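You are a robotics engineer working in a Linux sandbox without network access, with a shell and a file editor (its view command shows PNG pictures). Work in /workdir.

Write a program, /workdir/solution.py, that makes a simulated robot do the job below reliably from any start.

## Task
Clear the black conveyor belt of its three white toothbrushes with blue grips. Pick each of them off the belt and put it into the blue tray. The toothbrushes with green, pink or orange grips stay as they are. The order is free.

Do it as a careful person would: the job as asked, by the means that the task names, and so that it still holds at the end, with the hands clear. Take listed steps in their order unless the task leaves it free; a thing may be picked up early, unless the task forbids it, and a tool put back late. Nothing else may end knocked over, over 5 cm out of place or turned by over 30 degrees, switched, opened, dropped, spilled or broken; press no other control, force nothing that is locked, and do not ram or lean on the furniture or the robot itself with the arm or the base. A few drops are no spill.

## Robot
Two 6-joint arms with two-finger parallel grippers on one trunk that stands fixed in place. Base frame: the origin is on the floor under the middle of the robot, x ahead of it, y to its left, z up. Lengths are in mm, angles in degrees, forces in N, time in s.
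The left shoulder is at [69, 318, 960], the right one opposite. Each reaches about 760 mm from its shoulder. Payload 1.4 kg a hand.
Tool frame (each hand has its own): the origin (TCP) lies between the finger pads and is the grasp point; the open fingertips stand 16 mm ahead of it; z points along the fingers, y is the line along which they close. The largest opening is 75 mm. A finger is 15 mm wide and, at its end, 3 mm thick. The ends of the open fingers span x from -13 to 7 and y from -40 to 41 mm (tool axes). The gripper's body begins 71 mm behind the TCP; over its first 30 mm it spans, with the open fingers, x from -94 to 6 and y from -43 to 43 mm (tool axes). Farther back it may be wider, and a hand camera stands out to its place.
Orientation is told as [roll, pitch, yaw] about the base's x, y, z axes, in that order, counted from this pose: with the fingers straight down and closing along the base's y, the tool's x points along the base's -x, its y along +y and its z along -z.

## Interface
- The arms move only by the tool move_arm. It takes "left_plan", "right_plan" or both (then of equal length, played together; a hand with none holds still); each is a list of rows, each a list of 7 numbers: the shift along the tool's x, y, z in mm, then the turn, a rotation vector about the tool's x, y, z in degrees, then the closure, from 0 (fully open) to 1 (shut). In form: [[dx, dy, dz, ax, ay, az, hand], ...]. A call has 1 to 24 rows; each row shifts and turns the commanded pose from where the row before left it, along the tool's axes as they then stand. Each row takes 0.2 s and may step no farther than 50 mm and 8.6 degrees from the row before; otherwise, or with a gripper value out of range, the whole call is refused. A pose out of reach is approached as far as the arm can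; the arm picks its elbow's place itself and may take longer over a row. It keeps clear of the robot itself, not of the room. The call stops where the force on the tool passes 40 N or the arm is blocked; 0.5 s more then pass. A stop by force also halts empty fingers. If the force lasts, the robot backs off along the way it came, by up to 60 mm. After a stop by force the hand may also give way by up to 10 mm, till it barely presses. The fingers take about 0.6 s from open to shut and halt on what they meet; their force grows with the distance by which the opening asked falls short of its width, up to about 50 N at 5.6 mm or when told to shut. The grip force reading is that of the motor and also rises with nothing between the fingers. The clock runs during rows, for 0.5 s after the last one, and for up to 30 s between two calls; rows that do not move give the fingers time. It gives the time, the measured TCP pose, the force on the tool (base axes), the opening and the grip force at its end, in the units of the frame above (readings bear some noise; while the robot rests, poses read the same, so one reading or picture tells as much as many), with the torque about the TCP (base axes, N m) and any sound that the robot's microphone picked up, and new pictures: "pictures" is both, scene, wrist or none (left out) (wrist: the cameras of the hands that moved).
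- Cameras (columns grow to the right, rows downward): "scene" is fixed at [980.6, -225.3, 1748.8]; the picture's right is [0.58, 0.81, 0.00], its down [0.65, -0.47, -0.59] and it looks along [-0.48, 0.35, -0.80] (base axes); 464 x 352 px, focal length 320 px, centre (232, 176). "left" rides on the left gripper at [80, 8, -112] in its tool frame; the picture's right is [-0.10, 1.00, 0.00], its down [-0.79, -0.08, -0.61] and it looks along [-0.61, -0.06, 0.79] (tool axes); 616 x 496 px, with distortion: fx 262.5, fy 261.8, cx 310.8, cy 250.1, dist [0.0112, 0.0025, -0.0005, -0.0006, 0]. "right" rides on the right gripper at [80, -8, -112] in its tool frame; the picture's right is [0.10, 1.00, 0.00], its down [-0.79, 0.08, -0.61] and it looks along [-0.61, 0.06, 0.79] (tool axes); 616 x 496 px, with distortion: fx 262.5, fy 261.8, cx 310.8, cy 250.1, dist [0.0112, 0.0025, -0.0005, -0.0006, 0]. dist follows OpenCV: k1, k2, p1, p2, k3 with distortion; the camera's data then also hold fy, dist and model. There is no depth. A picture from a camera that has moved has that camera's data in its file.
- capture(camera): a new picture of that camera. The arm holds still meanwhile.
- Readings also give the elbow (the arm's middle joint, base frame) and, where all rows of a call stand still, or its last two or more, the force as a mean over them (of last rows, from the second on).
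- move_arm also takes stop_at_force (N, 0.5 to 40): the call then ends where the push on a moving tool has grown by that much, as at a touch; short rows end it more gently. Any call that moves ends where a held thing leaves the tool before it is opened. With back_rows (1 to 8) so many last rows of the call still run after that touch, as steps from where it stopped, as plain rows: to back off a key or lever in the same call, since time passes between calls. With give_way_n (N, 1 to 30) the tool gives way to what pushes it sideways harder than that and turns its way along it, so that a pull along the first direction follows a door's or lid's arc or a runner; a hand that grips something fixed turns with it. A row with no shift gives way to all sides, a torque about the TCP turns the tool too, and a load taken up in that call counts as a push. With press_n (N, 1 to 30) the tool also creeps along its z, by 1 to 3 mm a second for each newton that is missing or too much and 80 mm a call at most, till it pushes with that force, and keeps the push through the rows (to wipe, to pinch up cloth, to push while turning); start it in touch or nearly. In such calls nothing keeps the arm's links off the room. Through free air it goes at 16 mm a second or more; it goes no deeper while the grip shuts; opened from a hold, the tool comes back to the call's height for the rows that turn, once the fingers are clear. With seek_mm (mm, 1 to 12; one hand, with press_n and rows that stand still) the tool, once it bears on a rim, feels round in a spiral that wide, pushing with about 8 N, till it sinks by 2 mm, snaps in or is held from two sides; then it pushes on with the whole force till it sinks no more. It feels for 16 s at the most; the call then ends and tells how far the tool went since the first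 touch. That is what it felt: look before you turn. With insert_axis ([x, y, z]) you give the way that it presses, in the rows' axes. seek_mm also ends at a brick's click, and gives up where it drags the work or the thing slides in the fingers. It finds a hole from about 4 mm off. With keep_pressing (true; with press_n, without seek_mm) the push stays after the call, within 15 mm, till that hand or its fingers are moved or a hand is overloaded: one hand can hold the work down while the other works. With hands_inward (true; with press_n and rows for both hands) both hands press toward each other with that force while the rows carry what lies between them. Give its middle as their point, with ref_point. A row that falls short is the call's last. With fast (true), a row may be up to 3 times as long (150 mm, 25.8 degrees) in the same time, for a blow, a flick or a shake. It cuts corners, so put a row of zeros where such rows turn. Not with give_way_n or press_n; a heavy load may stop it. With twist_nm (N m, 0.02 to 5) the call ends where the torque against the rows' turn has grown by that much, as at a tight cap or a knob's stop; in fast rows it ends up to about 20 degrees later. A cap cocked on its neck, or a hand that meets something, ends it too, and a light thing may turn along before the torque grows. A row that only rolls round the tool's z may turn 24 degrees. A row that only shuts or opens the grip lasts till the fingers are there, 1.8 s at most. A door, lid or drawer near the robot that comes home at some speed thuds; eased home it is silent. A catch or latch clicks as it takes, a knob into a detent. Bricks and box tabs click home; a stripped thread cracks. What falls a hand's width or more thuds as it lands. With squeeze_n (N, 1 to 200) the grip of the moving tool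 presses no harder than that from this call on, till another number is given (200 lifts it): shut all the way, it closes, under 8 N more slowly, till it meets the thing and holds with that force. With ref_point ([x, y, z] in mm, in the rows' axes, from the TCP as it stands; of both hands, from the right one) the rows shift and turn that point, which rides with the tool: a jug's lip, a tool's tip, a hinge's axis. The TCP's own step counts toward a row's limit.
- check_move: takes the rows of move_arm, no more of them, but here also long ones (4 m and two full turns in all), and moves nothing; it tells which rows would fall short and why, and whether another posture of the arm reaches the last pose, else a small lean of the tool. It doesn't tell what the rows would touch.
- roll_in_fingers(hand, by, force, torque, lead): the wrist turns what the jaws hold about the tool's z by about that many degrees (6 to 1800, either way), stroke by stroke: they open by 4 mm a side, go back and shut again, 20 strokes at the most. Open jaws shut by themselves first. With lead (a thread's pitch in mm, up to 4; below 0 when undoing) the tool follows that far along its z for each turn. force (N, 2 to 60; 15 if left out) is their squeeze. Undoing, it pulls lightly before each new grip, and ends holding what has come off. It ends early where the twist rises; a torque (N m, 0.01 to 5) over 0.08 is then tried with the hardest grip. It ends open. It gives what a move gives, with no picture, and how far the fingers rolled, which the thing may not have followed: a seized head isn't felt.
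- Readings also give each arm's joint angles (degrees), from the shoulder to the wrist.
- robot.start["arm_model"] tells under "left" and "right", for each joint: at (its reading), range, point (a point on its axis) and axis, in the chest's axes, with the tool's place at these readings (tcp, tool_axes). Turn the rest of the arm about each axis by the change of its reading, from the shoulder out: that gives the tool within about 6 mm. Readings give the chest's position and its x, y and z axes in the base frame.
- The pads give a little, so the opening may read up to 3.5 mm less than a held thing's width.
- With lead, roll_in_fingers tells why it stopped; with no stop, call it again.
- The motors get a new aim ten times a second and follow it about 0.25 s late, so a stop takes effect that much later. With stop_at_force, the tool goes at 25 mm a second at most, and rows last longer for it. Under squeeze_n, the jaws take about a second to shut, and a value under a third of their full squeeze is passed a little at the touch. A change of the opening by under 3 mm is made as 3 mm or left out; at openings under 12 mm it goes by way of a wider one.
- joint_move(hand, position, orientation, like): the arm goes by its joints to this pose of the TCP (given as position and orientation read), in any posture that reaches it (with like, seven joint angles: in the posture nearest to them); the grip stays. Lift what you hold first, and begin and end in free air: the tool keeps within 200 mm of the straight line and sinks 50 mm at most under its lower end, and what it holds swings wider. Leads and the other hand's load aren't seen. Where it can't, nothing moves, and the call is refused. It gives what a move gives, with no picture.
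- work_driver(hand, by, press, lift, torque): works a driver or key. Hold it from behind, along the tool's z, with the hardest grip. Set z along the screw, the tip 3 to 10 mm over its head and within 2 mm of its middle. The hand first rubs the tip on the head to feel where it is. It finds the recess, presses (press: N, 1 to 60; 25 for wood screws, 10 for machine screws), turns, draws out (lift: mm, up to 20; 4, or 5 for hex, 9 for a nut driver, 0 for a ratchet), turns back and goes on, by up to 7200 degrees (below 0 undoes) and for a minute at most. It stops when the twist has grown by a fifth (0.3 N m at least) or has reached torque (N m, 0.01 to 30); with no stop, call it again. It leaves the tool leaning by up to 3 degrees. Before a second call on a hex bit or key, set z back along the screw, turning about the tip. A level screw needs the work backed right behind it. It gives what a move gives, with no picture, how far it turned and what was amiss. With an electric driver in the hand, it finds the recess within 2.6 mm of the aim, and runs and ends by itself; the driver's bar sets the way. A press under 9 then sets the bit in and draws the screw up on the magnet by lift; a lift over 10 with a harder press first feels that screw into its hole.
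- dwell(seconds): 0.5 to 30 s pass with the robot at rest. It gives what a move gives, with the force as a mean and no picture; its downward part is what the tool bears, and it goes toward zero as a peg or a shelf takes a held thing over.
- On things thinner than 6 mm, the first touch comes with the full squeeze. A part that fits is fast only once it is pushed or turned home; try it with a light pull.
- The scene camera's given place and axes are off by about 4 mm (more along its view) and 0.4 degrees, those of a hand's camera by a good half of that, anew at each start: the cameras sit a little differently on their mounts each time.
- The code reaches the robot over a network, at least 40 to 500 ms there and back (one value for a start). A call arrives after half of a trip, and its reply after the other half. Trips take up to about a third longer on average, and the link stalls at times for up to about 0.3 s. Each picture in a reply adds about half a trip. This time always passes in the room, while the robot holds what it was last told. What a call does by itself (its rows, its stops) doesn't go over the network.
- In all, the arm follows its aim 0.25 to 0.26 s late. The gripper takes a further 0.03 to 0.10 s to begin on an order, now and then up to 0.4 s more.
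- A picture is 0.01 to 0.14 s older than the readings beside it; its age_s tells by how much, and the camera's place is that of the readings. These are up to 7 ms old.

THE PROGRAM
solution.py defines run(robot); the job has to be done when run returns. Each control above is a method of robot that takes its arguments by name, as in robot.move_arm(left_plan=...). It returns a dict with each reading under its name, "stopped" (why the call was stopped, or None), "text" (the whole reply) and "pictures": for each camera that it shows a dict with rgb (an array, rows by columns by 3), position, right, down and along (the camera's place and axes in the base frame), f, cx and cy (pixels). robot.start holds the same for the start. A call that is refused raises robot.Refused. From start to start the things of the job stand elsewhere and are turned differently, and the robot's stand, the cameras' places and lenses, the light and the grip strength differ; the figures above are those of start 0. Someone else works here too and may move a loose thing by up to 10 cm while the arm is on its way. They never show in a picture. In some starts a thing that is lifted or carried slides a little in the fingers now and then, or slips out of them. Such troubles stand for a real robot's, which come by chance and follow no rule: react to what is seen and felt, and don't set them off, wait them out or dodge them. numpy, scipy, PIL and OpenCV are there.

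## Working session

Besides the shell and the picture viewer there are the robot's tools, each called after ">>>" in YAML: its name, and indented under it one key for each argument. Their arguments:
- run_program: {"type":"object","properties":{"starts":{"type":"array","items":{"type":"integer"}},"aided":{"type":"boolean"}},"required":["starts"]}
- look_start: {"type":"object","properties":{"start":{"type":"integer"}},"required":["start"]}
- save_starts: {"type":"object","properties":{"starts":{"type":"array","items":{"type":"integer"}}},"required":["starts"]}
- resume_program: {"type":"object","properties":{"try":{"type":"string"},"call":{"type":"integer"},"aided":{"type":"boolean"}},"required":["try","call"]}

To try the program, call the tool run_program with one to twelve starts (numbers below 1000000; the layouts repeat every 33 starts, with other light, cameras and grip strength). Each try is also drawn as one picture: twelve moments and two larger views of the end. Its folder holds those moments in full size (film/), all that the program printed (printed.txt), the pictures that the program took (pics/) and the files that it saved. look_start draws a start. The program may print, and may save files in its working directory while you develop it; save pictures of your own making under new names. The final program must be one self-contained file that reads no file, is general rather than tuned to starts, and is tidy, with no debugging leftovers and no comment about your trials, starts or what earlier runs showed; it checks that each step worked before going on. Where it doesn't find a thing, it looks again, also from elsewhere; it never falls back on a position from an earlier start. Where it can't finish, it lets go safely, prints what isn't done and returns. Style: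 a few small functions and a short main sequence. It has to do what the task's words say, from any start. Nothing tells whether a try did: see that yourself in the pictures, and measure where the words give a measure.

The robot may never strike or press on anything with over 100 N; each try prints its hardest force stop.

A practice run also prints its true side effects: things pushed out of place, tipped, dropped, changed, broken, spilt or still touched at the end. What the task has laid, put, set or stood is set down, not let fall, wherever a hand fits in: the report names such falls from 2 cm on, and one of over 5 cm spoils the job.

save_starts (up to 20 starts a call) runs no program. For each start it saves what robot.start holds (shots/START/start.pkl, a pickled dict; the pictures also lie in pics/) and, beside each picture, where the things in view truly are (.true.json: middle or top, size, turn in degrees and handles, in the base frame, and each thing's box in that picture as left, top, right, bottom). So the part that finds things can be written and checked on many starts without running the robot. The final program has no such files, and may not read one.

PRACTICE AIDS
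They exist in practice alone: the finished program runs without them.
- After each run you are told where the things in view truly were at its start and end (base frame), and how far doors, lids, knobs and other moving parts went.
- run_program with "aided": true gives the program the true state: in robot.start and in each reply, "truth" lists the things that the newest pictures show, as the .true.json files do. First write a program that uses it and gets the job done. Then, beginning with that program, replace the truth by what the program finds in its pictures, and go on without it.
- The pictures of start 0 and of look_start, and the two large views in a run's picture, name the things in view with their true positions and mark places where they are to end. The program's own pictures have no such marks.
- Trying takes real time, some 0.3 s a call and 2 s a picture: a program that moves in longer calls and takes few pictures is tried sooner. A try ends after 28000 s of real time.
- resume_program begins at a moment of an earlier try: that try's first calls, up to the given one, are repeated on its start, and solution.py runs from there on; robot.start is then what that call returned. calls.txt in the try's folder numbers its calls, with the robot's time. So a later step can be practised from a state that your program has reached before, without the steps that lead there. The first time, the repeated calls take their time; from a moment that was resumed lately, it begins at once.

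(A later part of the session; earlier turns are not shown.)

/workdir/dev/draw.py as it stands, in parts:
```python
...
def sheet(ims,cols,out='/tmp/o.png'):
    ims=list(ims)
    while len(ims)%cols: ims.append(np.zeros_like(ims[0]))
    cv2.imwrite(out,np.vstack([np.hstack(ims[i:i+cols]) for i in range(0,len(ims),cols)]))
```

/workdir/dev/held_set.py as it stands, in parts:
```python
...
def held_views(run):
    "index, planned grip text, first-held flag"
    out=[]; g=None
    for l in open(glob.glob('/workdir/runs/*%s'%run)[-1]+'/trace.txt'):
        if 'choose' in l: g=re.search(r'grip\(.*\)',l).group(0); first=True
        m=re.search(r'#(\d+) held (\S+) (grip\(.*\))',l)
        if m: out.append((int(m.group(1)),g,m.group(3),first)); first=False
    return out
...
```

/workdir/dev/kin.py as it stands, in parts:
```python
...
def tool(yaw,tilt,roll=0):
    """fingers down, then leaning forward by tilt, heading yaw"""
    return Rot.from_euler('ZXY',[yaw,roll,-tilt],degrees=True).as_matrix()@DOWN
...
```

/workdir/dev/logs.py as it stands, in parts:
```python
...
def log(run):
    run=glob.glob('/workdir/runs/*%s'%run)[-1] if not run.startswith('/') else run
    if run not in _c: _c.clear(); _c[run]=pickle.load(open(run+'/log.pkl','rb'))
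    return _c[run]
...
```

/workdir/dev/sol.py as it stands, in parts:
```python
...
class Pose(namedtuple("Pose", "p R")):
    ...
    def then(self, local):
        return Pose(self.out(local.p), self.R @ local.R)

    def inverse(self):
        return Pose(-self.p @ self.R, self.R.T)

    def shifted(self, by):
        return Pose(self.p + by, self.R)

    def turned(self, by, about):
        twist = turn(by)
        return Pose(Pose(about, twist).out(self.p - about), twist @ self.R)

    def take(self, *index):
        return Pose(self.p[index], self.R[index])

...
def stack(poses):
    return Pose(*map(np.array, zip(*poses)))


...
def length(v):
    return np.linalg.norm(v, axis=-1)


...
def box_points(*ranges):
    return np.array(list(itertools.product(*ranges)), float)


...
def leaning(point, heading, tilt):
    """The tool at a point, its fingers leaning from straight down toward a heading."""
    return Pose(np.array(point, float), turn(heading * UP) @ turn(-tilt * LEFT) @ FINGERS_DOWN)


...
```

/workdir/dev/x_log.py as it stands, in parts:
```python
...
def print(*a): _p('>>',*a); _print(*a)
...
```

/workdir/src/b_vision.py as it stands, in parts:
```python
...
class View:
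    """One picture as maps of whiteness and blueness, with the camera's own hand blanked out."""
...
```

```bash
cd /workdir && cat src/e_job.py; cat dev/x_log.py dev/mk.sh dev/build.sh dev/logs.py dev/held_set.py dev/t_find.py
```

```text
# ---------------------------------------------------------------- the job

PARKED = {"left": 35, "right": -5}
MOST_STEPS, MOST_SETBACKS = 40, 12


def in_tray(tray, brush):
    ends = tray.into(brush.out(np.outer((-BRUSH_HALF, BRUSH_HALF), AHEAD)))
    return np.all(np.abs(ends[:, :2]) < TRAY_HALF + 2)


def survey(hand, bearings):
    """Look round from near the shoulder, and learn how the hand sits off its readings."""
    hand.bend = np.zeros(3)
    hand.go(hand.pose.shifted(max(0, BELT_Z + 75 - hand.pose.p[2]) * UP))
    hand.open_to(0)
    views = []
    for toward in bearings:
        hand.go(hand.station(220, toward, 1040, 25))
        views.append(hand.look())
    hand.bend = find_bend(views, hand.shoulder)
    for view in views:
        view.move_to(hand.true(view.tool))
    hand.go(hand.station(220, PARKED[hand.name], 1020, 25))
    return views


class Job:
    """What is known of the workplace, and the steps of the work."""

    def __init__(self, robot):
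        self.scene = View(robot.start, "scene")
        self.left, self.right = self.hands = Hand(robot, "left"), Hand(robot, "right")
        self.plan = self.tray = self.tray_seen_by = self.busy = None
        self.contents, self.counted, self.leads, self.shaken = [], 0, [], False

    @property
    def inside(self):
        return [self.tray.then(brush) for brush in self.contents]

    def on_table(self, across):
        return self.plan.bench(120, across, TABLE_Z)

    def on_belt(self, along):
        return self.plan.bench(along, np.mean(BELT_SIDES), BELT_Z)

    def get_bearings(self):
        views = survey(self.right, (45, 5)) + survey(self.left, (35, -10))
        self.plan = Planner(self.hands, find_bench(views + [self.scene]))
        self.tray = find_tray(self.scene, self.on_table(200), 280)[1]
        if not self.note_tray(self.left, views[-1]):
            self.leads = self.table_places(self.left)

    def park(self):
        if self.busy:
            self.travel(self.busy, self.busy.station(220, PARKED[self.busy.name], 1020, 25))
            self.busy = None

    def past_post(self, hand, point):
        """The angle by which a point lies on the belt's side of the post, seen from a shoulder."""
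        return bearing(point - hand.shoulder) - bearing(self.plan.post - hand.shoulder)

    def travel(self, hand, target):
        """Go to a pose in free air, the other arm out of the way, drawn in to pass the post."""
        if hand is not self.busy:
            self.park()
            self.busy = hand
        post = (self.plan.post - hand.shoulder) * FLAT
        sides = [self.past_post(hand, pose.p) for pose in (hand.pose, target)]
        drawn_in = [hand.station(min(220, length(post) - 215),
                                 bearing(post) + np.sign(side) * max(abs(side), 28), 1020, 25)
                    for side in sides if sides[0] * sides[1] < 0]
        hand.go(*drawn_in, target)

    def look(self, hand, point):
        self.travel(hand, self.plan.viewpoint(hand, point))
        view = hand.look()
        if hand.holds:
            hand.held = track_held(view, hand.held)
        return view

    def note_tray(self, hand, view):
        share, tray = find_tray(view, self.on_table(200), 280)
        if share > 0.8:
            flipped = abs(wrap(tray.heading - self.tray.heading)) > 90
            self.tray, self.tray_seen_by = tray.then(level((0, 0, 0), 180 * flipped)), hand
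        return share > 0.8

    def table_places(self, hand):
        return [(hand, point) for point in
                (self.tray.p * FLAT + TABLE_Z * UP, self.on_table(110), self.on_table(290))]

    def loose_brushes(self, hand, point):
        """Look at a place. Notes what lies in the tray, and gives the brushes outside it."""
        view = self.look(hand, point)
        if point[2] < BELT_Z - 30 and self.note_tray(hand, view):
            point = point * FLAT + (self.tray.p[2] + TRAY_FLOOR / 2) * UP
        brushes = find_brushes(view, point, 230)
        seen = [brush for brush in brushes if in_tray(self.tray, brush)]
        unseen = [old for old in self.inside if all(length(old.p - new.p) > 20 for new in brushes)]
        self.contents = [self.tray.inverse().then(brush) for brush in seen + unseen]
        self.counted = max(self.counted, len(seen))
        return [brush for brush in brushes if not in_tray(self.tray, brush)]

    def places(self):
        """Where to look: at the leads, at the belt and, while a brush is missing, all round."""
        yield from self.leads + [(self.left, self.on_belt(500))]
        for place in ([(self.left, self.on_belt(along)) for along in (400, 620)]
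                      + self.table_places(self.left) + self.table_places(self.right)):
            if self.counted < BRUSHES:
                yield place

    def ways_on(self, hand, grips, onward):
        """For each grip the better of laying the brush in the tray, or on the table on its way."""
        direct = self.plan.into_tray(hand, grips, self.tray, self.inside)
        relayed = self.plan.onto_table(hand, grips, self.tray, self.inside, onward)
        return [min(pair, key=lambda plan: plan.cost) for pair in zip(direct, relayed)]

    def onward(self):
        return {hand: np.array([plan.cost for plan in
                                self.plan.into_tray(hand, self.plan.grips, self.tray, self.inside)])
                for hand in self.hands}

    def choose(self, brushes):
        """The hand, brush and grip with which a brush gets to the tray most easily."""
        onward, options = self.onward(), []
        for hand in self.hands:
            later = [plan.cost for plan in self.ways_on(hand, self.plan.grips, onward)]
            for brush in brushes:
                rods = self.plan.rods(self.tray, self.inside + [b for b in brushes if b is not brush])
                costs = self.plan.pick_costs(hand, stack([upright(brush)]), rods)[0] + later
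                options.append((costs.min(), hand, brush, costs.argmin()))
        cost, *choice = min(options, key=lambda option: option[0])
        if cost >= HOPELESS:
            raise Trouble("no hand can get that brush to the tray")
        return choice

    def pick(self, hand, brush, number):
        grip = self.plan.grips.take(number)
        self.plan.grip_costs[number] += FAILED_GRIP_COST
        hand.open_to(OPENING)
        for height in (65, 28):
            self.travel(hand, hand.eased(upright(brush).then(grip).shifted(height * UP)))
            brush = track_brush(hand.look(), brush)
        if hand.lower(upright(brush).then(grip), -12) > 11:
            raise Trouble("the fingers came down on something")
        hand.open_to(0)
        held = hand.pose.inverse().then(brush)
        hand.held, self.counted = held.shifted(-held.p * LEFT), 0
        hand.lift(20)
        hand.lift(45)
        if not hand.holds:
            raise Trouble("the brush did not stay in the fingers")
        self.plan.grip_costs[number] -= FAILED_GRIP_COST

    def lay(self, hand, plan):
        if plan.cost >= HOPELESS:
            raise Trouble("there is no place to lay the brush")
        to_tray = in_tray(self.tray, plan.spot)
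        place = self.tray.inverse().then(plan.spot)

        def target():
            return self.tray.then(place).then(rolled(plan.roll)).then(hand.grip)

        for height in (70, 34):
            self.travel(hand, hand.eased(target().shifted(height * UP)))
            view = hand.look()
            hand.held = track_held(view, hand.held)
            if to_tray:
                self.tray = track_tray(view, self.tray)
        if hand.lower(target(), 4.5) > 14:
            raise Trouble("the brush came down on something")
        hand.open_to(RELEASE)
        hand.held, self.contents = None, self.contents + [place] * bool(to_tray)
        self.leads = [(hand, (self.tray if to_tray else plan.spot).p * FLAT + TABLE_Z * UP)]
        hand.go(Pose(hand.pose.out(-18 * UP), hand.pose.R))
        hand.lift(50)
        hand.open_to(0)

    def deliver(self, hand):
        if self.tray_seen_by is not hand:
            if not any(self.note_tray(hand, self.look(*place)) for place in self.table_places(hand)):
                raise Trouble("the blue tray is not to be seen")
        self.lay(hand, self.ways_on(hand, stack([hand.grip]), self.onward())[0])

    def fetch(self):
        """Look for a brush outside the tray and take it. False if there is none."""
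        for seer, point in self.places():
            brushes = self.loose_brushes(seer, point)
            if brushes:
                hand, brush, grip = self.choose(brushes)
                self.leads = [(hand, brush.p * FLAT + point * UP)]
                if hand is seer:
                    self.pick(hand, brush, grip)
                return True
        return False

    def recover(self):
        """After a setback: get clear, and note where a lost brush may lie."""
        hand, self.shaken = self.busy, False
        if hand and self.past_post(hand, hand.pose.p) < 0:
            self.tray_seen_by = None
            if hand.held and not hand.holds:
                self.leads = self.table_places(hand)
        if hand and not hand.holds:
            hand.held = None
        if hand and hand.pose.p[2] < 980:
            hand.lift(40)

    def step(self):
        """Do the next thing. False once there is nothing left to do."""
        if self.shaken:
            self.recover()
        if self.plan is None:
            self.get_bearings()
        if self.busy and self.busy.holds:
            self.deliver(self.busy)
            return True
        return self.fetch()

    def leave(self):
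        """Lay on the table what a hand still holds, and draw back."""
        hand = self.busy
        if hand and hand.holds:
            self.lay(hand, self.plan.onto_table(hand, stack([hand.grip]), self.tray, self.inside)[0])
        self.park()


def run(robot):
    job, setbacks = Job(robot), 0
    for _ in range(MOST_STEPS):
        try:
            if setbacks > MOST_SETBACKS or not job.step():
                break
        except (Trouble, robot.Refused) as trouble:
            print("Setback:", trouble)
            job.shaken, setbacks = True, setbacks + 1
    try:
        job.leave()
    except (Trouble, robot.Refused) as trouble:
        print("Could not draw back:", trouble)
    if job.counted < BRUSHES:
        print(f"Not done: only {job.counted} of the {BRUSHES} brushes were seen in the tray.")
    else:
        print("Done: the brushes lie in the blue tray.")


# ---- development wrapper
import pickle, time, sys
np.set_printoptions(precision=1,suppress=True,linewidth=200)
_W=[]; _LOG=[]; _OUT=[]; _N=[0]
def _p(*a): _OUT.append('[%d] '%_N[0]+' '.join(str(x) for x in a))
def _ps(p): return 'None' if p is None else '(%.0f,%.0f,%.0f h%.0f p%.0f r%.0f)'%(*p.p,p.heading,np.degrees(np.arcsin(p.R[2,0])),np.degrees(np.arctan2(p.R[2,1],p.R[2,2])))
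def _gs(g):
    return 'grip(%.0f,%.0f,%.0f t%.0f r%.0f)'%(*g.p,np.degrees(np.arctan2(g.R[0,2],-g.R[2,2])),np.degrees(np.arcsin(g.R[1,2])))
class _Spy:
    def __init__(s,r): s.r=r; s.start=r.start; s.Refused=r.Refused; s.truth={}
    def __getattr__(s,n):
        def f(**k):
            o=getattr(s.r,n)(**k); _N[0]+=1
            _W.append((o['left_grip_width'],o['right_grip_width']))
            if o.get('stopped'): _p('STOP',o['stopped'][:70],_W[-5:],o['left_position'],o['right_position'])
            if 'ound' in o.get('text',''): _p('TEXT',[l for l in o['text'].split('\n') if 'ound' in l])
            return o
        return f
def _wrap(owner,name,after):
    f=owner[name] if isinstance(owner,dict) else getattr(owner,name)
    def g(*a,**k):
        r=f(*a,**k); after(r,*a); return r
    if isinstance(owner,dict): owner[name]=g
    else: setattr(owner,name,g)
_G=globals(); _trace=[]
def _look(v,h):
    _LOG.append(dict(n=_N[0],hand=h.name,bend=h.bend.copy(),held=h.held if h.holds else None,reading=h.reading,fits=[]))
    v.idx=len(_LOG)-1
_wrap(Hand,'look',_look)
_last=[0]
def _fit(r,v,pose,outline,*a):
    _last[0]=r[0]
    if hasattr(v,'idx'): _LOG[v.idx]['fits'].append((outline.__name__,r[0],tuple(pose),tuple(r[1])))
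_wrap(_G,'fit_outline',_fit)
_wrap(_G,'fit_brush',lambda r,*a:_last.__setitem__(0,r[0]))
_bf=brush_fits; _M=[]
def brush_fits(*a):
    _M[:]=list(_bf(*a)); return list(_M)
def _fb(r,v,c,*a):
    B=[]
    for m,q in sorted(_M,key=lambda f:-f[0]):
        if m>.45 and not any(same_brush(o[1],q) for o in B): B.append((m,q))
    _LOG[v.idx]['fits']=[f for f in _LOG[v.idx]['fits'] if f[0][0]!='b']+[('brush_outline',m+.08,tuple(q),tuple(q)) for m,q in B]; _LOG[v.idx]['centre']=c
    _p('#%d brushes'%v.idx,*['%.2f%s'%(m,_ps(q)) for m,q in B])
_wrap(_G,'find_brushes',_fb)
_wrap(_G,'track_brush',lambda r,v,b:_p('#%d track'%v.idx,'%.2f'%_last[0],b.into(r.p),_ps(r)))
_wrap(_G,'track_held',lambda r,v,b:_p('#%d held'%v.idx,'%.2f'%_last[0],_gs(r.inverse()),'w',_LOG[v.idx]['reading'][_LOG[v.idx]['hand']+'_grip_width']))
_wrap(_G,'track_tray',lambda r,v,b:_p('#%d ttray'%v.idx,'%.2f'%_last[0],b.into(r.p),_ps(r)))
_wrap(_G,'find_tray',lambda r,v,*a:_p('#%s tray'%getattr(v,'idx','s'),'%.2f'%r[0],_ps(r[1])))
_wrap(_G,'find_bend',lambda r,*a:_p('bend',r))
_wrap(Job,'choose',lambda r,j,*a:_p('choose',r[0].name,_ps(r[1]),_gs(j.plan.grips.take(r[2]))))
_wrap(Job,'ways_on',lambda r,j,h,g,*a:len(r)==1 and _p('lay %.1f'%r[0].cost,_ps(j.tray.inverse().then(r[0].spot)),'roll',r[0].roll))
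_wrap(Hand,'go',lambda r,h,*t:_trace.append((h.pose,h.reading[h.name+'_wrist_force'][2])))
_wrap(Hand,'open_to',lambda r,h,o:o==0 and h.opening>2 and _p('width',h.opening))
_lower=Hand.lower
def _low(h,t,*a):
    _trace.clear(); r=_lower(h,t,*a); e=way(t.heading+180); A=np.array([e,np.cross(UP,e),UP])
    _p('lower',' '.join('%.0f/%.0f/%.1f'%tuple(A@(q.p-t.p)) for q,f in _trace),'rot',A@rotvec(h.pose.R@t.R.T),'Fz',_trace[-1][1]); return r
Hand.lower=_low
_print=print
def print(*a): _p('>>',*a); _print(*a)
_run=run
def run(robot):
    try: _run(_Spy(robot))
    finally:
        for l in _LOG: l['held']=l['held'] and tuple(l['held'])
        pickle.dump((robot.start,_LOG),open('log.pkl','wb')); open('trace.txt','w').write('\n'.join(_OUT)+'\n')
#!/bin/bash
cd /workdir; dev/build.sh; cat dev/sol.py dev/x_log.py > solution.py; python -c "import solution"
#!/bin/bash
cd /workdir; cat src/[a-z]_*.py > ${1:-dev/sol.py}
import sys,time,glob,pickle; sys.path.insert(0,'/workdir/dev')
from draw import *
import sol
np.set_printoptions(precision=1,suppress=True,linewidth=200,formatter={'float':lambda v:'%5.1f'%v})
class Fake:
    def __init__(s,start): s.start=start
_c={}
def log(run):
    run=glob.glob('/workdir/runs/*%s'%run)[-1] if not run.startswith('/') else run
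    if run not in _c: _c.clear(); _c[run]=pickle.load(open(run+'/log.pkl','rb'))
    return _c[run]
def view(run,i):
    start,L=log(run); l=L[i]; h=Hand(Fake(start),l['hand']); h.bend=l['bend']; h.reading=l['reading']
    v=View(l['reading'],l['hand']); v.move_to(h.pose); v.log=l; return v
def ps(p): return 'None' if p is None else '(%.0f,%.0f,%.0f h%.0f p%.1f r%.0f)'%(*p.p,p.heading,np.degrees(np.arcsin(p.R[2,0])),np.degrees(np.arctan2(p.R[2,1],p.R[2,2])))
if __name__=='__main__':
    run=sys.argv[1]; sc=float(sys.argv[2]); cols=int(sys.argv[3]); ims=[]
    for i in map(int,sys.argv[4:]):
        v=view(run,i)
        items=[(Pose(*f[3]),getattr(sol,f[0]),(0,255,0) if f[1]>.68 else (0,0,255)) for f in v.log['fits'] if f[1]>.5 and sc>0]
        im=overlay(v,items,abs(sc),.9); cv2.putText(im,'#%d'%i,(5,20),0,.7,(0,255,255),2); ims.append(im)
    sheet(ims,cols)
import sys,re; sys.path.insert(0,'/workdir/dev')
from logs import *
def held_views(run):
    "index, planned grip text, first-held flag"
    out=[]; g=None
    for l in open(glob.glob('/workdir/runs/*%s'%run)[-1]+'/trace.txt'):
        if 'choose' in l: g=re.search(r'grip\(.*\)',l).group(0); first=True
        m=re.search(r'#(\d+) held (\S+) (grip\(.*\))',l)
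        if m: out.append((int(m.group(1)),g,m.group(3),first)); first=False
    return out
if __name__=='__main__':
    ims=[]
    for run in sys.argv[1:]:
        for i,g,e,first in held_views(run):
            if not (first or 'a' in __import__('os').environ.get('ALL','')): continue
            im=view(run,i).data['rgb'][60:310,275:345,::-1]
            im=cv2.resize(im,None,fx=1.7,fy=1.7,interpolation=cv2.INTER_CUBIC)
            cv2.putText(im,run[-3:]+'#%d'%i,(0,12),0,.45,(0,255,255),1); cv2.putText(im,g[4:],(0,26),0,.33,(0,255,255),1); cv2.putText(im,e[4:],(0,40),0,.33,(0,255,0),1)
            ims.append(im)
    sheet(ims,14)
import sys; sys.path.insert(0,'/workdir/dev')
from logs import *
def fb(run,i,c,half=230):
    v=view(run,i); B=[]
    for m,p in sorted(brush_fits(v,np.array(c,float),half),key=lambda f:-f[0]):
        if m>.45 and not any(same_brush(o[1],p) for o in B): B.append((m,p))
    print(run,i,' '.join('%.2f %s'%(m,ps(p)) for m,p in B)); IMS.append(overlay(v,[(p,brush_outline,(0,255,0) if m>.6 else (0,0,255)) for m,p in B],2,.9)[:560]); return [b[1] for b in B]
IMS=[]
if __name__=='__main__':
    for i in (20,27,28,34,41,42,48): fb('012_start0',i,(560,20,830))
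    fb('012_start0',4,(520,550,900)); fb('012_start0',49,(520,550,900))
    fb('012_start6',24,(505,25,830))
    for i in (34,51): fb('012_start25',i,(600,-20,836))
    for i in (4,35,52): fb('012_start25',i,(520,550,900))
    b=fb('012_start25',14,(600,-20,836))[0]
    for i in (15,16):
        v=view('012_start25',i); sh,b=fit_brush(v,nudged(b,(0,-10,10),(0,-6,6,-12,12)),(12,12,4,10,.7,8)); print(sh,ps(b)); b=lying(b)
    sheet([IMS[k] for k in (0,4,5,15)],2)
```

```bash
cd /workdir && cat dev/draw.py && cat runs/013_start0/trace.txt | cut -c1-220 | head -80 && python dev/held_set.py 013_start0 013_start1 013_start2 013_start3 013_start4 013_start5
```

```text
from sol import *
def overlay(view,items,scale=1.5,gamma=.75):
    im=(255*(view.data['rgb'][:,:,::-1]/255.)**gamma).astype(np.uint8)
    im=cv2.resize(im,None,fx=scale,fy=scale,interpolation=cv2.INTER_CUBIC)
    m=cv2.resize(np.isnan(view.maps[...,0]).astype(np.uint8),None,fx=scale,fy=scale)
    cv2.drawContours(im,cv2.findContours(m,cv2.RETR_LIST,cv2.CHAIN_APPROX_NONE)[0],-1,(0,120,255),1)
    for pose,outline,col in items:
        for pts,_ in outline(pose.into(view.eye.p)):
            uv=(view.project(pose.out(pts))+.5)*scale-.5
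            cv2.polylines(im,[(uv*16).astype(np.int32)],False,col,1,cv2.LINE_AA,4)
    return im
def bench_outline(eye):
    L=[[(600,0,830),(0,0,830),(0,400,830),(600,400,830)],[(750,-405,900),(335,-405,900),(335,-155,900),(750,-155,900)],[(272,-22,830),(272,-22,1200)]]
    return [(np.array([np.array(q[:2])@BENCH_AXES+q[2]*UP for q in l]),0) for l in L]
def sheet(ims,cols,out='/tmp/o.png'):
    ims=list(ims)
    while len(ims)%cols: ims.append(np.zeros_like(ims[0]))
    cv2.imwrite(out,np.vstack([np.hstack(ims[i:i+cols]) for i in range(0,len(ims),cols)]))
[6] bend [-2.4 -2.2  2.2]
[13] bend [1.9 1.2 1.8]
[14] #s tray 1.00 (702,-65,830 h153 p0 r-0)
[14] #3 tray 1.00 (712,-77,826 h152 p0 r1)
[16] #4 brushes 0.90(545,486,911 h44 p0 r-3) 0.88(513,535,908 h-151 p0 r0) 0.87(432,625,913 h58 p0 r1)
[16] choose left (432,625,913 h58 p0 r1) grip(-24,0,10 t20 r0)
[19] #5 track 0.95 [ 2.6  4.  -3.1] (430,629,910 h59 p0 r1)
[21] >> Setback: the brush is no longer where it lay
[24] #7 brushes 0.87(511,537,908 h-150 p0 r1) 0.86(515,634,913 h58 p0 r-0) 0.84(543,489,910 h44 p0 r-3)
[24] choose left (543,489,910 h44 p0 r-3) grip(-25,0,10 t25 r0)
[27] #8 track 0.94 [ 1.9 -4.1 -2.2] (547,487,909 h45 p0 r-1)
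[29] #9 track 0.92 [ 0.6 -0.3 -0.3] (548,487,908 h45 p0 r-1)
[37] lower -1/1/17.9 -0/1/13.6 1/1/9.8 1/-0/5.6 0/0/1.3 0/0/0.9 0/0/0.7 0/0/1.0 rot [ 0.1 -0.3 -0.3] Fz 1.8
[38] width 11.8
[40] lay 7.9 (257,-28,6 h-112 p1 r0) roll 0
[43] #10 held 0.76 grip(-24,-0,11 t25 r6) w 11.8
[45] #11 held 0.84 grip(-24,-0,11 t25 r6) w 11.8
[51] lower -1/-2/20.6 -1/0/14.0 0/-1/11.7 -0/0/6.2 -0/-0/5.0 0/-1/4.4 rot [-1.1 -0.1 -0.2] Fz 6.5
[57] #12 tray 0.83 (712,-72,830 h153 p-1 r1)
[57] #12 brushes 0.91(500,66,839 h38 p0 r-8)
[57] choose right (500,66,839 h38 p0 r-8) grip(-72,0,10 t35 r0)
[60] #13 tray 1.00 (722,-73,821 h153 p-1 r0)
[60] #13 brushes 0.91(509,60,834 h38 p0 r-1)
[60] choose right (509,60,834 h38 p0 r-1) grip(-67,0,9 t40 r0)
[63] #14 track 0.88 [ 0.8 -2.7 -0. ] (511,58,834 h38 p0 r-0)
[65] #15 track 0.87 [0.1 0.1 0.1] (511,58,834 h38 p0 r1)
[72] lower 1/3/18.0 1/1/13.5 1/0/8.5 -0/1/2.9 1/-0/2.0 1/-0/1.6 1/-0/2.0 rot [ 0.1 -0.9  0. ] Fz 3.8
[73] width 12.2
[75] lay 2.4 (-0,-8,11 h180 p0 r0) roll 30
[77] #16 held 0.58 grip(-81,0,9 t61 r-1) w 12.2
[77] #16 ttray 0.99 [1.4 3.8 6.7] (719,-76,828 h153 p-1 r-1)
[79] #17 held 0.60 grip(-92,3,9 t62 r-9) w 12.2
[79] #17 ttray 0.99 [ 1.2 -3.9  5. ] (720,-72,833 h154 p-1 r-2)
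[84] lower 3/-1/18.4 1/-0/19.0 -1/1/21.2 -1/1/20.7 -1/-0/19.2 rot [-0.5 -0.4  0.2] Fz -2.4
[84] >> Setback: the brush came down on something
[87] #18 held 0.65 grip(-82,4,9 t63 r-12) w 12.2
[87] #18 tray 1.00 (709,-71,827 h153 p-1 r0)
[87] lay 0.9 (0,-8,11 h180 p-0 r-0) roll 10
[89] #19 held 0.64 grip(-75,7,7 t75 r-25) w 12.2
[89] #19 ttray 1.00 [-6.3 -6.8  4.8] (718,-67,832 h155 p-1 r-2)
[91] #20 held 0.65 grip(-83,6,8 t73 r-23) w 12.2
[91] #20 ttray 1.00 [-1.9  3.8 -0.6] (718,-72,832 h155 p-1 r-2)
[96] lower -2/1/13.0 -1/1/12.4 -2/2/12.9 -2/3/12.9 -2/3/13.5 rot [0.3 0.  1.1] Fz 1.5
[102] #21 tray 1.00 (709,-71,827 h153 p-1 r0)
[102] #21 brushes 0.69(708,-57,834 h-33 p0 r-7) 0.58(773,-20,836 h-27 p0 r7)
[105] #22 brushes 0.92(517,631,913 h57 p0 r0) 0.88(513,535,908 h-151 p0 r0)
[105] choose left (517,631,913 h57 p0 r0) grip(-41,0,10 t30 r0)
[108] #23 track 0.92 [ 4.4  5.  -2.2] (516,638,911 h58 p0 r0)
[110] #24 track 0.92 [ 1.   0.1 -0.7] (516,638,910 h58 p0 r-0)
[117] lower -2/-1/16.2 0/-0/13.0 -0/0/6.7 -0/-0/1.3 0/-0/0.7 0/-0/0.4 0/-0/0.8 rot [-0.4 -0.7 -0.3] Fz 1.7
[118] width 12.5
[123] #25 held 0.68 grip(-41,1,11 t30 r-0) w 12.5
[123] #25 tray 0.99 (705,-66,832 h152 p-1 r0)
[123] lay 6.4 (246,-23,10 h-112 p-0 r1) roll 0
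[125] #26 held 0.75 grip(-41,0,11 t30 r2) w 12.5
[127] #27 held 0.77 grip(-41,-0,11 t30 r4) w 12.5
[131] lower -1/-1/19.7 -1/-1/14.2 -1/-0/8.9 -1/-1/4.4 rot [-0.6  0.3 -0.2] Fz 1.3
[137] #28 tray 0.96 (704,-68,829 h154 p-1 r1)
[137] #28 brushes 0.91(501,65,839 h37 p0 r-7)
[137] choose right (501,65,839 h37 p0 r-7) grip(-56,0,10 t30 r0)
[140] #29 tray 1.00 (714,-73,823 h153 p-1 r0)
[140] #29 brushes 0.92(509,57,835 h37 p0 r-1)
[140] choose right (509,57,835 h37 p0 r-1) grip(-42,0,10 t35 r0)
[143] #30 track 0.88 [ 1.  -2.2 -0.9] (511,56,834 h37 p0 r0)
[145] #31 track 0.88 [ 1.5 -0.5 -0.8] (513,56,833 h37 p0 r0)
[152] lower 1/3/17.4 1/1/13.2 1/0/7.5 1/0/2.9 1/1/1.9 1/0/1.8 1/0/2.3 rot [ 0.3 -0.5  0. ] Fz 3.7
[153] width 12.2
[155] lay 2.5 (-0,26,11 h180 p-0 r0) roll 30
[157] #32 held 0.68 grip(-37,2,11 t36 r-2) w 12.2
[157] #32 ttray 1.00 [2.3 2.7 4.9] (710,-74,828 h154 p-0 r-1)
[159] #33 held 0.74 grip(-87,-5,-4 t57 r-3) w 12.2
[159] #33 ttray 1.00 [ 1.8  0.8 -0.1] (708,-74,828 h154 p-0 r-2)
[164] lower 4/12/31.8 1/8/31.1 1/6/31.4 1/6/30.8 -1/0/31.5 rot [ 5.4  1.  -1.4] Fz -1.4
[164] >> Setback: the brush came down on something
[167] #34 held 0.59 grip(-94,-6,-5 t57 r-2) w 12.2
[167] #34 tray 0.94 (682,-57,828 h152 p-0 r1)
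[167] lay 4.1 (0,25,11 h180 p0 r-0) roll 10
[169] #35 held 0.58 grip(-93,-4,-6 t58 r-6) w 12.2
[169] #35 ttray 0.94 [-7.4 -6.2  5.1] (691,-54,833 h152 p-1 r-2)
[171] #36 held 0.57 grip(-87,-2,-7 t59 r10) w 12.2
```

View /tmp/o.png

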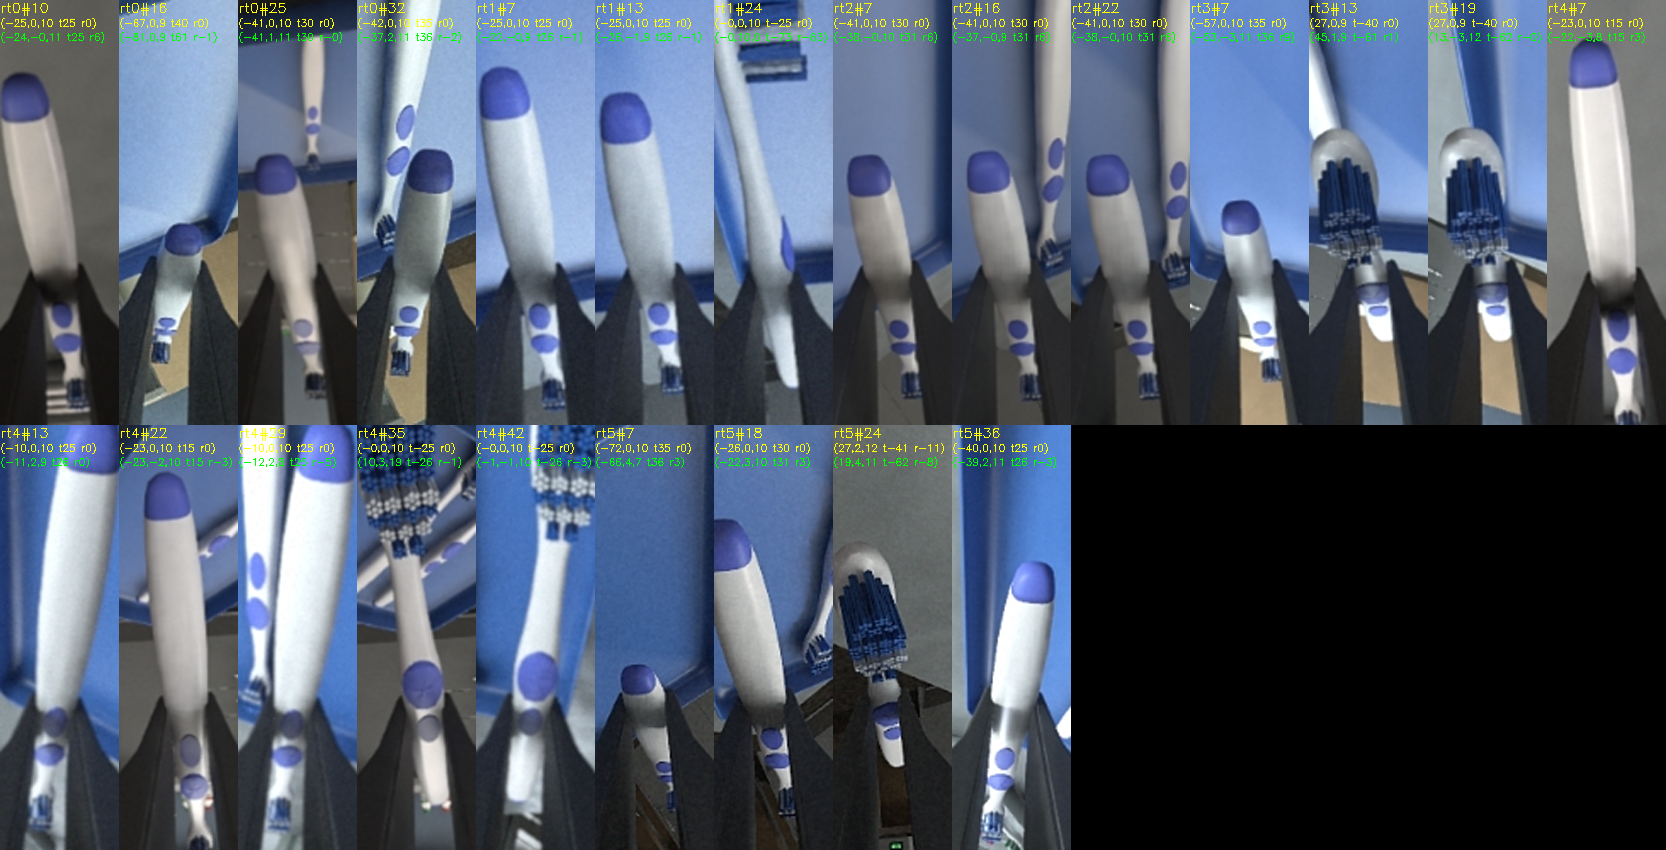

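```bash
cd /workdir && grep -H STOP runs/01[23]_*/trace.txt | cut -c1-200; ls runs/013_start1; python dev/logs.py 013_start1 -1.2 2 3 4 20 21
```

```text
runs/012_start0/trace.txt:[40] STOP stopped in row 3 (left hand): the held thing left the tool; the commanded pose is now the measured one
runs/012_start0/trace.txt:[94] STOP stopped in row 6 (right hand): the held thing left the tool; the commanded pose is now the measured one
runs/012_start25/trace.txt:[71] STOP stopped in row 5 (right hand): the held thing left the tool; the commanded pose is now the measured one
calls.txt
film
film.png
log.pkl
pics
printed.txt
solution.py
trace.txt
```

View /tmp/o.png

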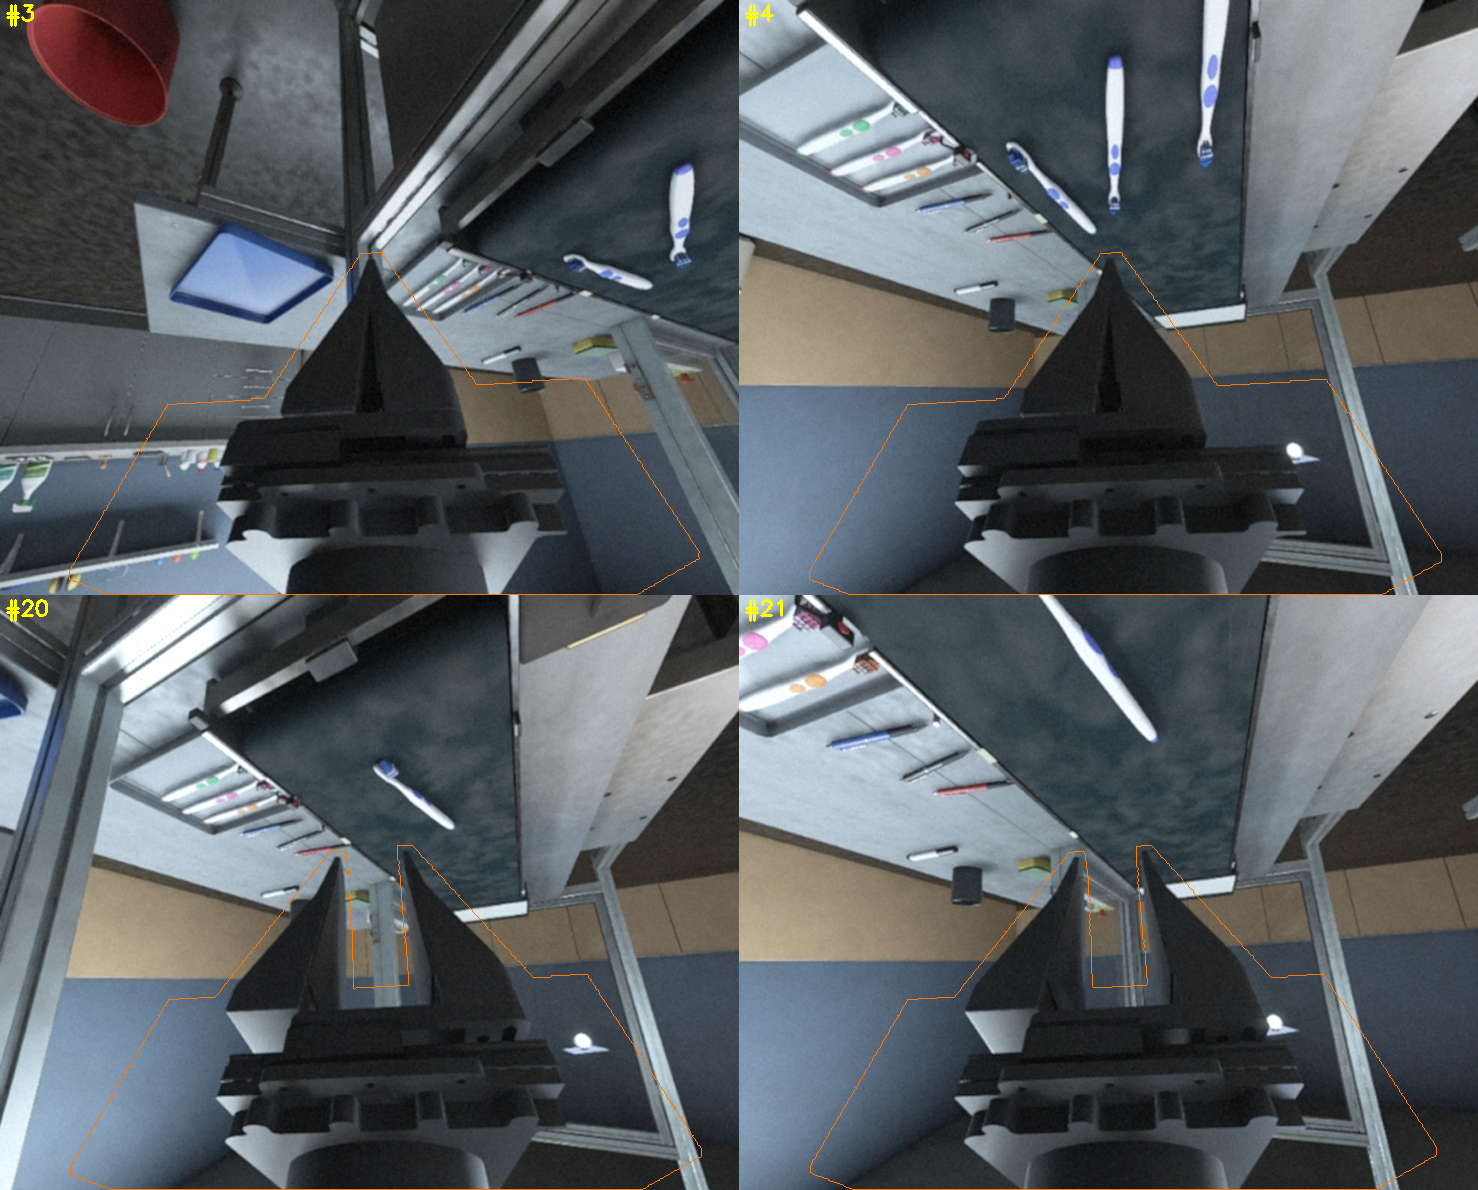

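View /workdir/start0/pics/000_scene.png

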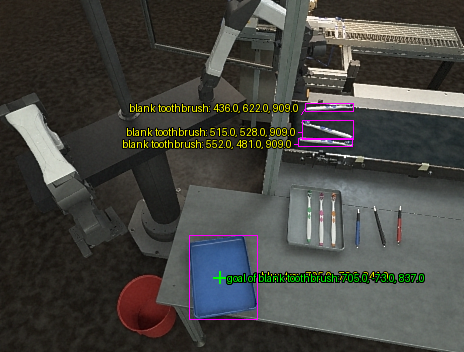

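```bash
cd /workdir && cp -r src src_v2 && cat > dev/t_slide.py <<'EOF'
import sys,re; sys.path.insert(0,'/workdir/dev')
from held_set import *
def grip_of(txt):
    x,y,z,t,r=map(float,re.findall(r'-?\d+',txt))
    g=leaning((x,0,z),0 if t>0 else 180,abs(t))
    return g,t
def raw(run,i):
    l=log(run)[1][i]; blank=View.blank; View.blank=lambda *a:None
    v=View(l['reading'],l['hand']); View.blank=blank; return v
S=np.arange(-92,93,2.0); BACK=np.c_[S,0*S,np.interp(S,PROFILE[:,0],PROFILE[:,1]+PROFILE[:,2])]
def prof(v,grips):
    helds=stack([v.tool.then(g.inverse()) for g in grips])
    return v.at(helds.take(slice(None),None).out(BACK))[1]
G=box_points(np.arange(-20,21,2),np.arange(-21,22,3))
def slide(v0,v,g,lam=0.006):
    ref=prof(v0,[g])[0]
    gs=[g.turned(p*LEFT,g.out(9*UP)*AHEAD).shifted(s*AHEAD) for s,p in G]
    d=np.abs(prof(v,gs).clip(0,.4)-ref.clip(0,.4)); c=np.nanmean(d,1)
    t=c+lam*length(G/10); k=t.argmin(); z=np.argmin(length(G))
    return G[k],c[k],c[z],G[c.argmin()]
if __name__=='__main__':
    firsts=[]
    for run in ['012_start0','012_start6','012_start25']+['013_start%d'%k for k in range(6)]:
        for i,g,e,first in held_views(run):
            if first:
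                gr,t=grip_of(g)
                if run[2]=='2': gr=gr.shifted(-7*UP)
                v0=raw(run,i); firsts.append((run,i,g,gr,v0,log(run)[1][i]['hand'])); print(); print(run,i,g[4:],end=': ')
            else:
                r=slide(v0,raw(run,i),gr); print('%d(%d,%d)%.0f/%.0f'%(i,*r[0],r[1]*1000,r[2]*1000),end=' ')
    print('\ncross')
    for a in firsts:
        for b in firsts:
            if a is b or a[0]!=b[0] or a[5]!=b[5] or a[2]==b[2] or a[0][2]=='2': continue
            ta,tb=grip_of(a[2])[1],grip_of(b[2])[1]
            ds=b[3].out(9*UP)[0]-a[3].out(9*UP)[0]
            if ta*tb>0 and abs(ds)<23:
                r=slide(a[4],b[4],a[3]); print(a[0],a[1],b[1],'true %.0f %.0f'%(ds,-(tb-ta)),'est',r[0],'%.0f/%.0f'%(r[1]*1000,r[2]*1000),r[3])
EOF
python dev/t_slide.py
```

```text
012_start0 13 (-25,0,17 t25 r0): 14(0,0)24/24 15(0,0)25/25 
012_start0 24 (-41,0,17 t30 r0): 25(0,0)19/19 26(2,0)16/19 
012_start0 31 (-72,0,17 t35 r0): 32(0,0)36/36 33(0,0)34/34 
012_start0 38 (-0,0,17 t-25 r0): 39(0,0)23/23 40(0,0)21/21 
012_start0 45 (-67,0,16 t40 r0): 46(0,0)30/30 47(0,0)33/33 
012_start6 7 (-24,0,17 t20 r0): 8(0,0)19/19 9(0,0)18/18 
012_start6 14 (-25,0,17 t25 r0): 15(0,0)16/16 16(0,0)16/16 
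012_start6 21 (-26,0,17 t30 r0): 22(0,0)10/10 23(0,0)9/9 
012_start25 7 (-25,0,17 t25 r0): 8(-2,0)39/43 9(0,0)38/38 
012_start25 17 (-42,0,17 t35 r0): 18(-6,0)21/29 19(-2,-3)19/29 
012_start25 24 (1,0,17 t-30 r0): 25(2,0)19/35 26(2,0)18/40 
012_start25 31 (17,0,17 t-35 r0): 32(2,0)16/33 33(4,0)19/49 
012_start25 41 (-42,2,19 t41 r-11): 42(-2,0)18/30 43(0,0)22/22 
012_start25 48 (-56,0,17 t30 r0): 49(-2,0)14/32 50(-2,0)14/35 
013_start0 10 (-25,0,10 t25 r0): 11(0,0)4/4 
013_start0 16 (-67,0,9 t40 r0): 17(0,0)24/24 18(2,0)22/24 19(0,0)46/46 20(0,0)41/41 
013_start0 25 (-41,0,10 t30 r0): 26(20,-15)34/65 27(20,-15)37/64 
013_start0 32 (-42,0,10 t35 r0): 33(0,0)7/7 34(2,0)19/27 35(0,0)48/48 36(0,0)48/48 37(2,0)19/20 38(0,0)53/53 39(0,0)58/58 40(4,0)34/53 41(0,0)49/49 42(-2,-3)28/76 43(2,-3)23/110 44(0,-3)27/94 45(0,-3)28/92 46(2,-3)18/112 47(0,-3)17/86 48(2,-3)16/103 49(2,-3)24/116 50(2,-3)20/100 51(2,-3)20/113 52(0,-3)40/103 53(0,-3)53/97 
013_start1 7 (-25,0,10 t25 r0): 8(0,0)13/13 
013_start1 13 (-25,0,10 t25 r0): 14(0,0)9/9 
013_start1 24 (-0,0,10 t-25 r0): 25(0,0)6/6 
013_start2 7 (-41,0,10 t30 r0): 8(0,0)6/6 9(2,0)27/35 10(2,0)12/19 11(0,0)5/5 
013_start2 16 (-41,0,10 t30 r0): 17(0,0)5/5 
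013_start2 22 (-41,0,10 t30 r0): 23(0,0)5/5 
013_start3 7 (-57,0,10 t35 r0): 8(0,0)28/28 
013_start3 13 (27,0,9 t-40 r0): 14(-6,3)41/68 
013_start3 19 (27,0,9 t-40 r0): 20(-4,3)39/58 21(0,0)22/22 22(-6,3)37/65 23(-6,3)40/72 24(0,3)36/55 25(-10,6)36/93 26(2,3)32/53 27(4,3)40/59 28(0,3)29/50 29(0,3)35/55 30(-12,6)45/93 31(-10,6)43/95 32(6,9)49/92 33(2,9)46/127 34(0,9)40/111 
013_start4 7 (-23,0,10 t15 r0): 8(0,0)11/11 
013_start4 13 (-10,0,10 t25 r0): 14(0,0)8/8 
013_start4 22 (-23,0,10 t15 r0): 23(0,0)33/33 24(0,0)30/30 
013_start4 29 (-10,0,10 t25 r0): 30(0,0)9/9 
013_start4 35 (-0,0,10 t-25 r0): 36(0,0)17/17 37(0,0)15/15 
013_start4 42 (-0,0,10 t-25 r0): 43(0,0)8/8 
013_start5 7 (-72,0,10 t35 r0): 8(-8,-3)90/96 9(2,0)21/25 10(2,0)21/27 
013_start5 18 (-26,0,10 t30 r0): 19(0,0)11/11 
013_start5 24 (27,2,12 t-41 r-11): 25(0,0)37/37 26(-20,-9)63/121 27(-20,-9)115/202 28(-18,-12)133/194 29(-20,-6)63/125 30(-8,12)72/152 31(-8,12)70/153 
013_start5 36 (-40,0,10 t25 r0): 37(0,0)9/9 
cross
013_start0 10 25 true -15 -5 est [-10.0  -3.0] 84/123 [-10.0  -3.0]
013_start0 25 10 true 15 5 est [ 10.0   3.0] 77/97 [ 10.0   3.0]
```

```bash
cd /workdir && cat > dev/strip.py <<'EOF'
import sys; sys.path.insert(0,'/workdir/dev')
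from logs import *
ims=[]
for a in sys.argv[1:]:
    run,idx=a.split(':')
    for i in map(int,idx.split(',')):
        im=log(run)[1][i]; im=im['reading']['pictures'][im['hand']]['rgb'][60:310,275:345,::-1]
        im=cv2.resize((255*(im/255.)**.8).astype(np.uint8),None,fx=1.7,fy=1.7,interpolation=cv2.INTER_CUBIC)
        cv2.putText(im,run[-3:]+'#%d'%i,(0,12),0,.45,(0,255,255),1); ims.append(im)
sheet(ims,14)
EOF
python dev/strip.py 013_start0:25,26,27 013_start5:7,8,9,24,25,26,27,30 013_start3:13,14,19,20,25,32,34 012_start25:17,18,19,31,32,33 013_start0:32,35,43,51
```

```text
(no output)
```

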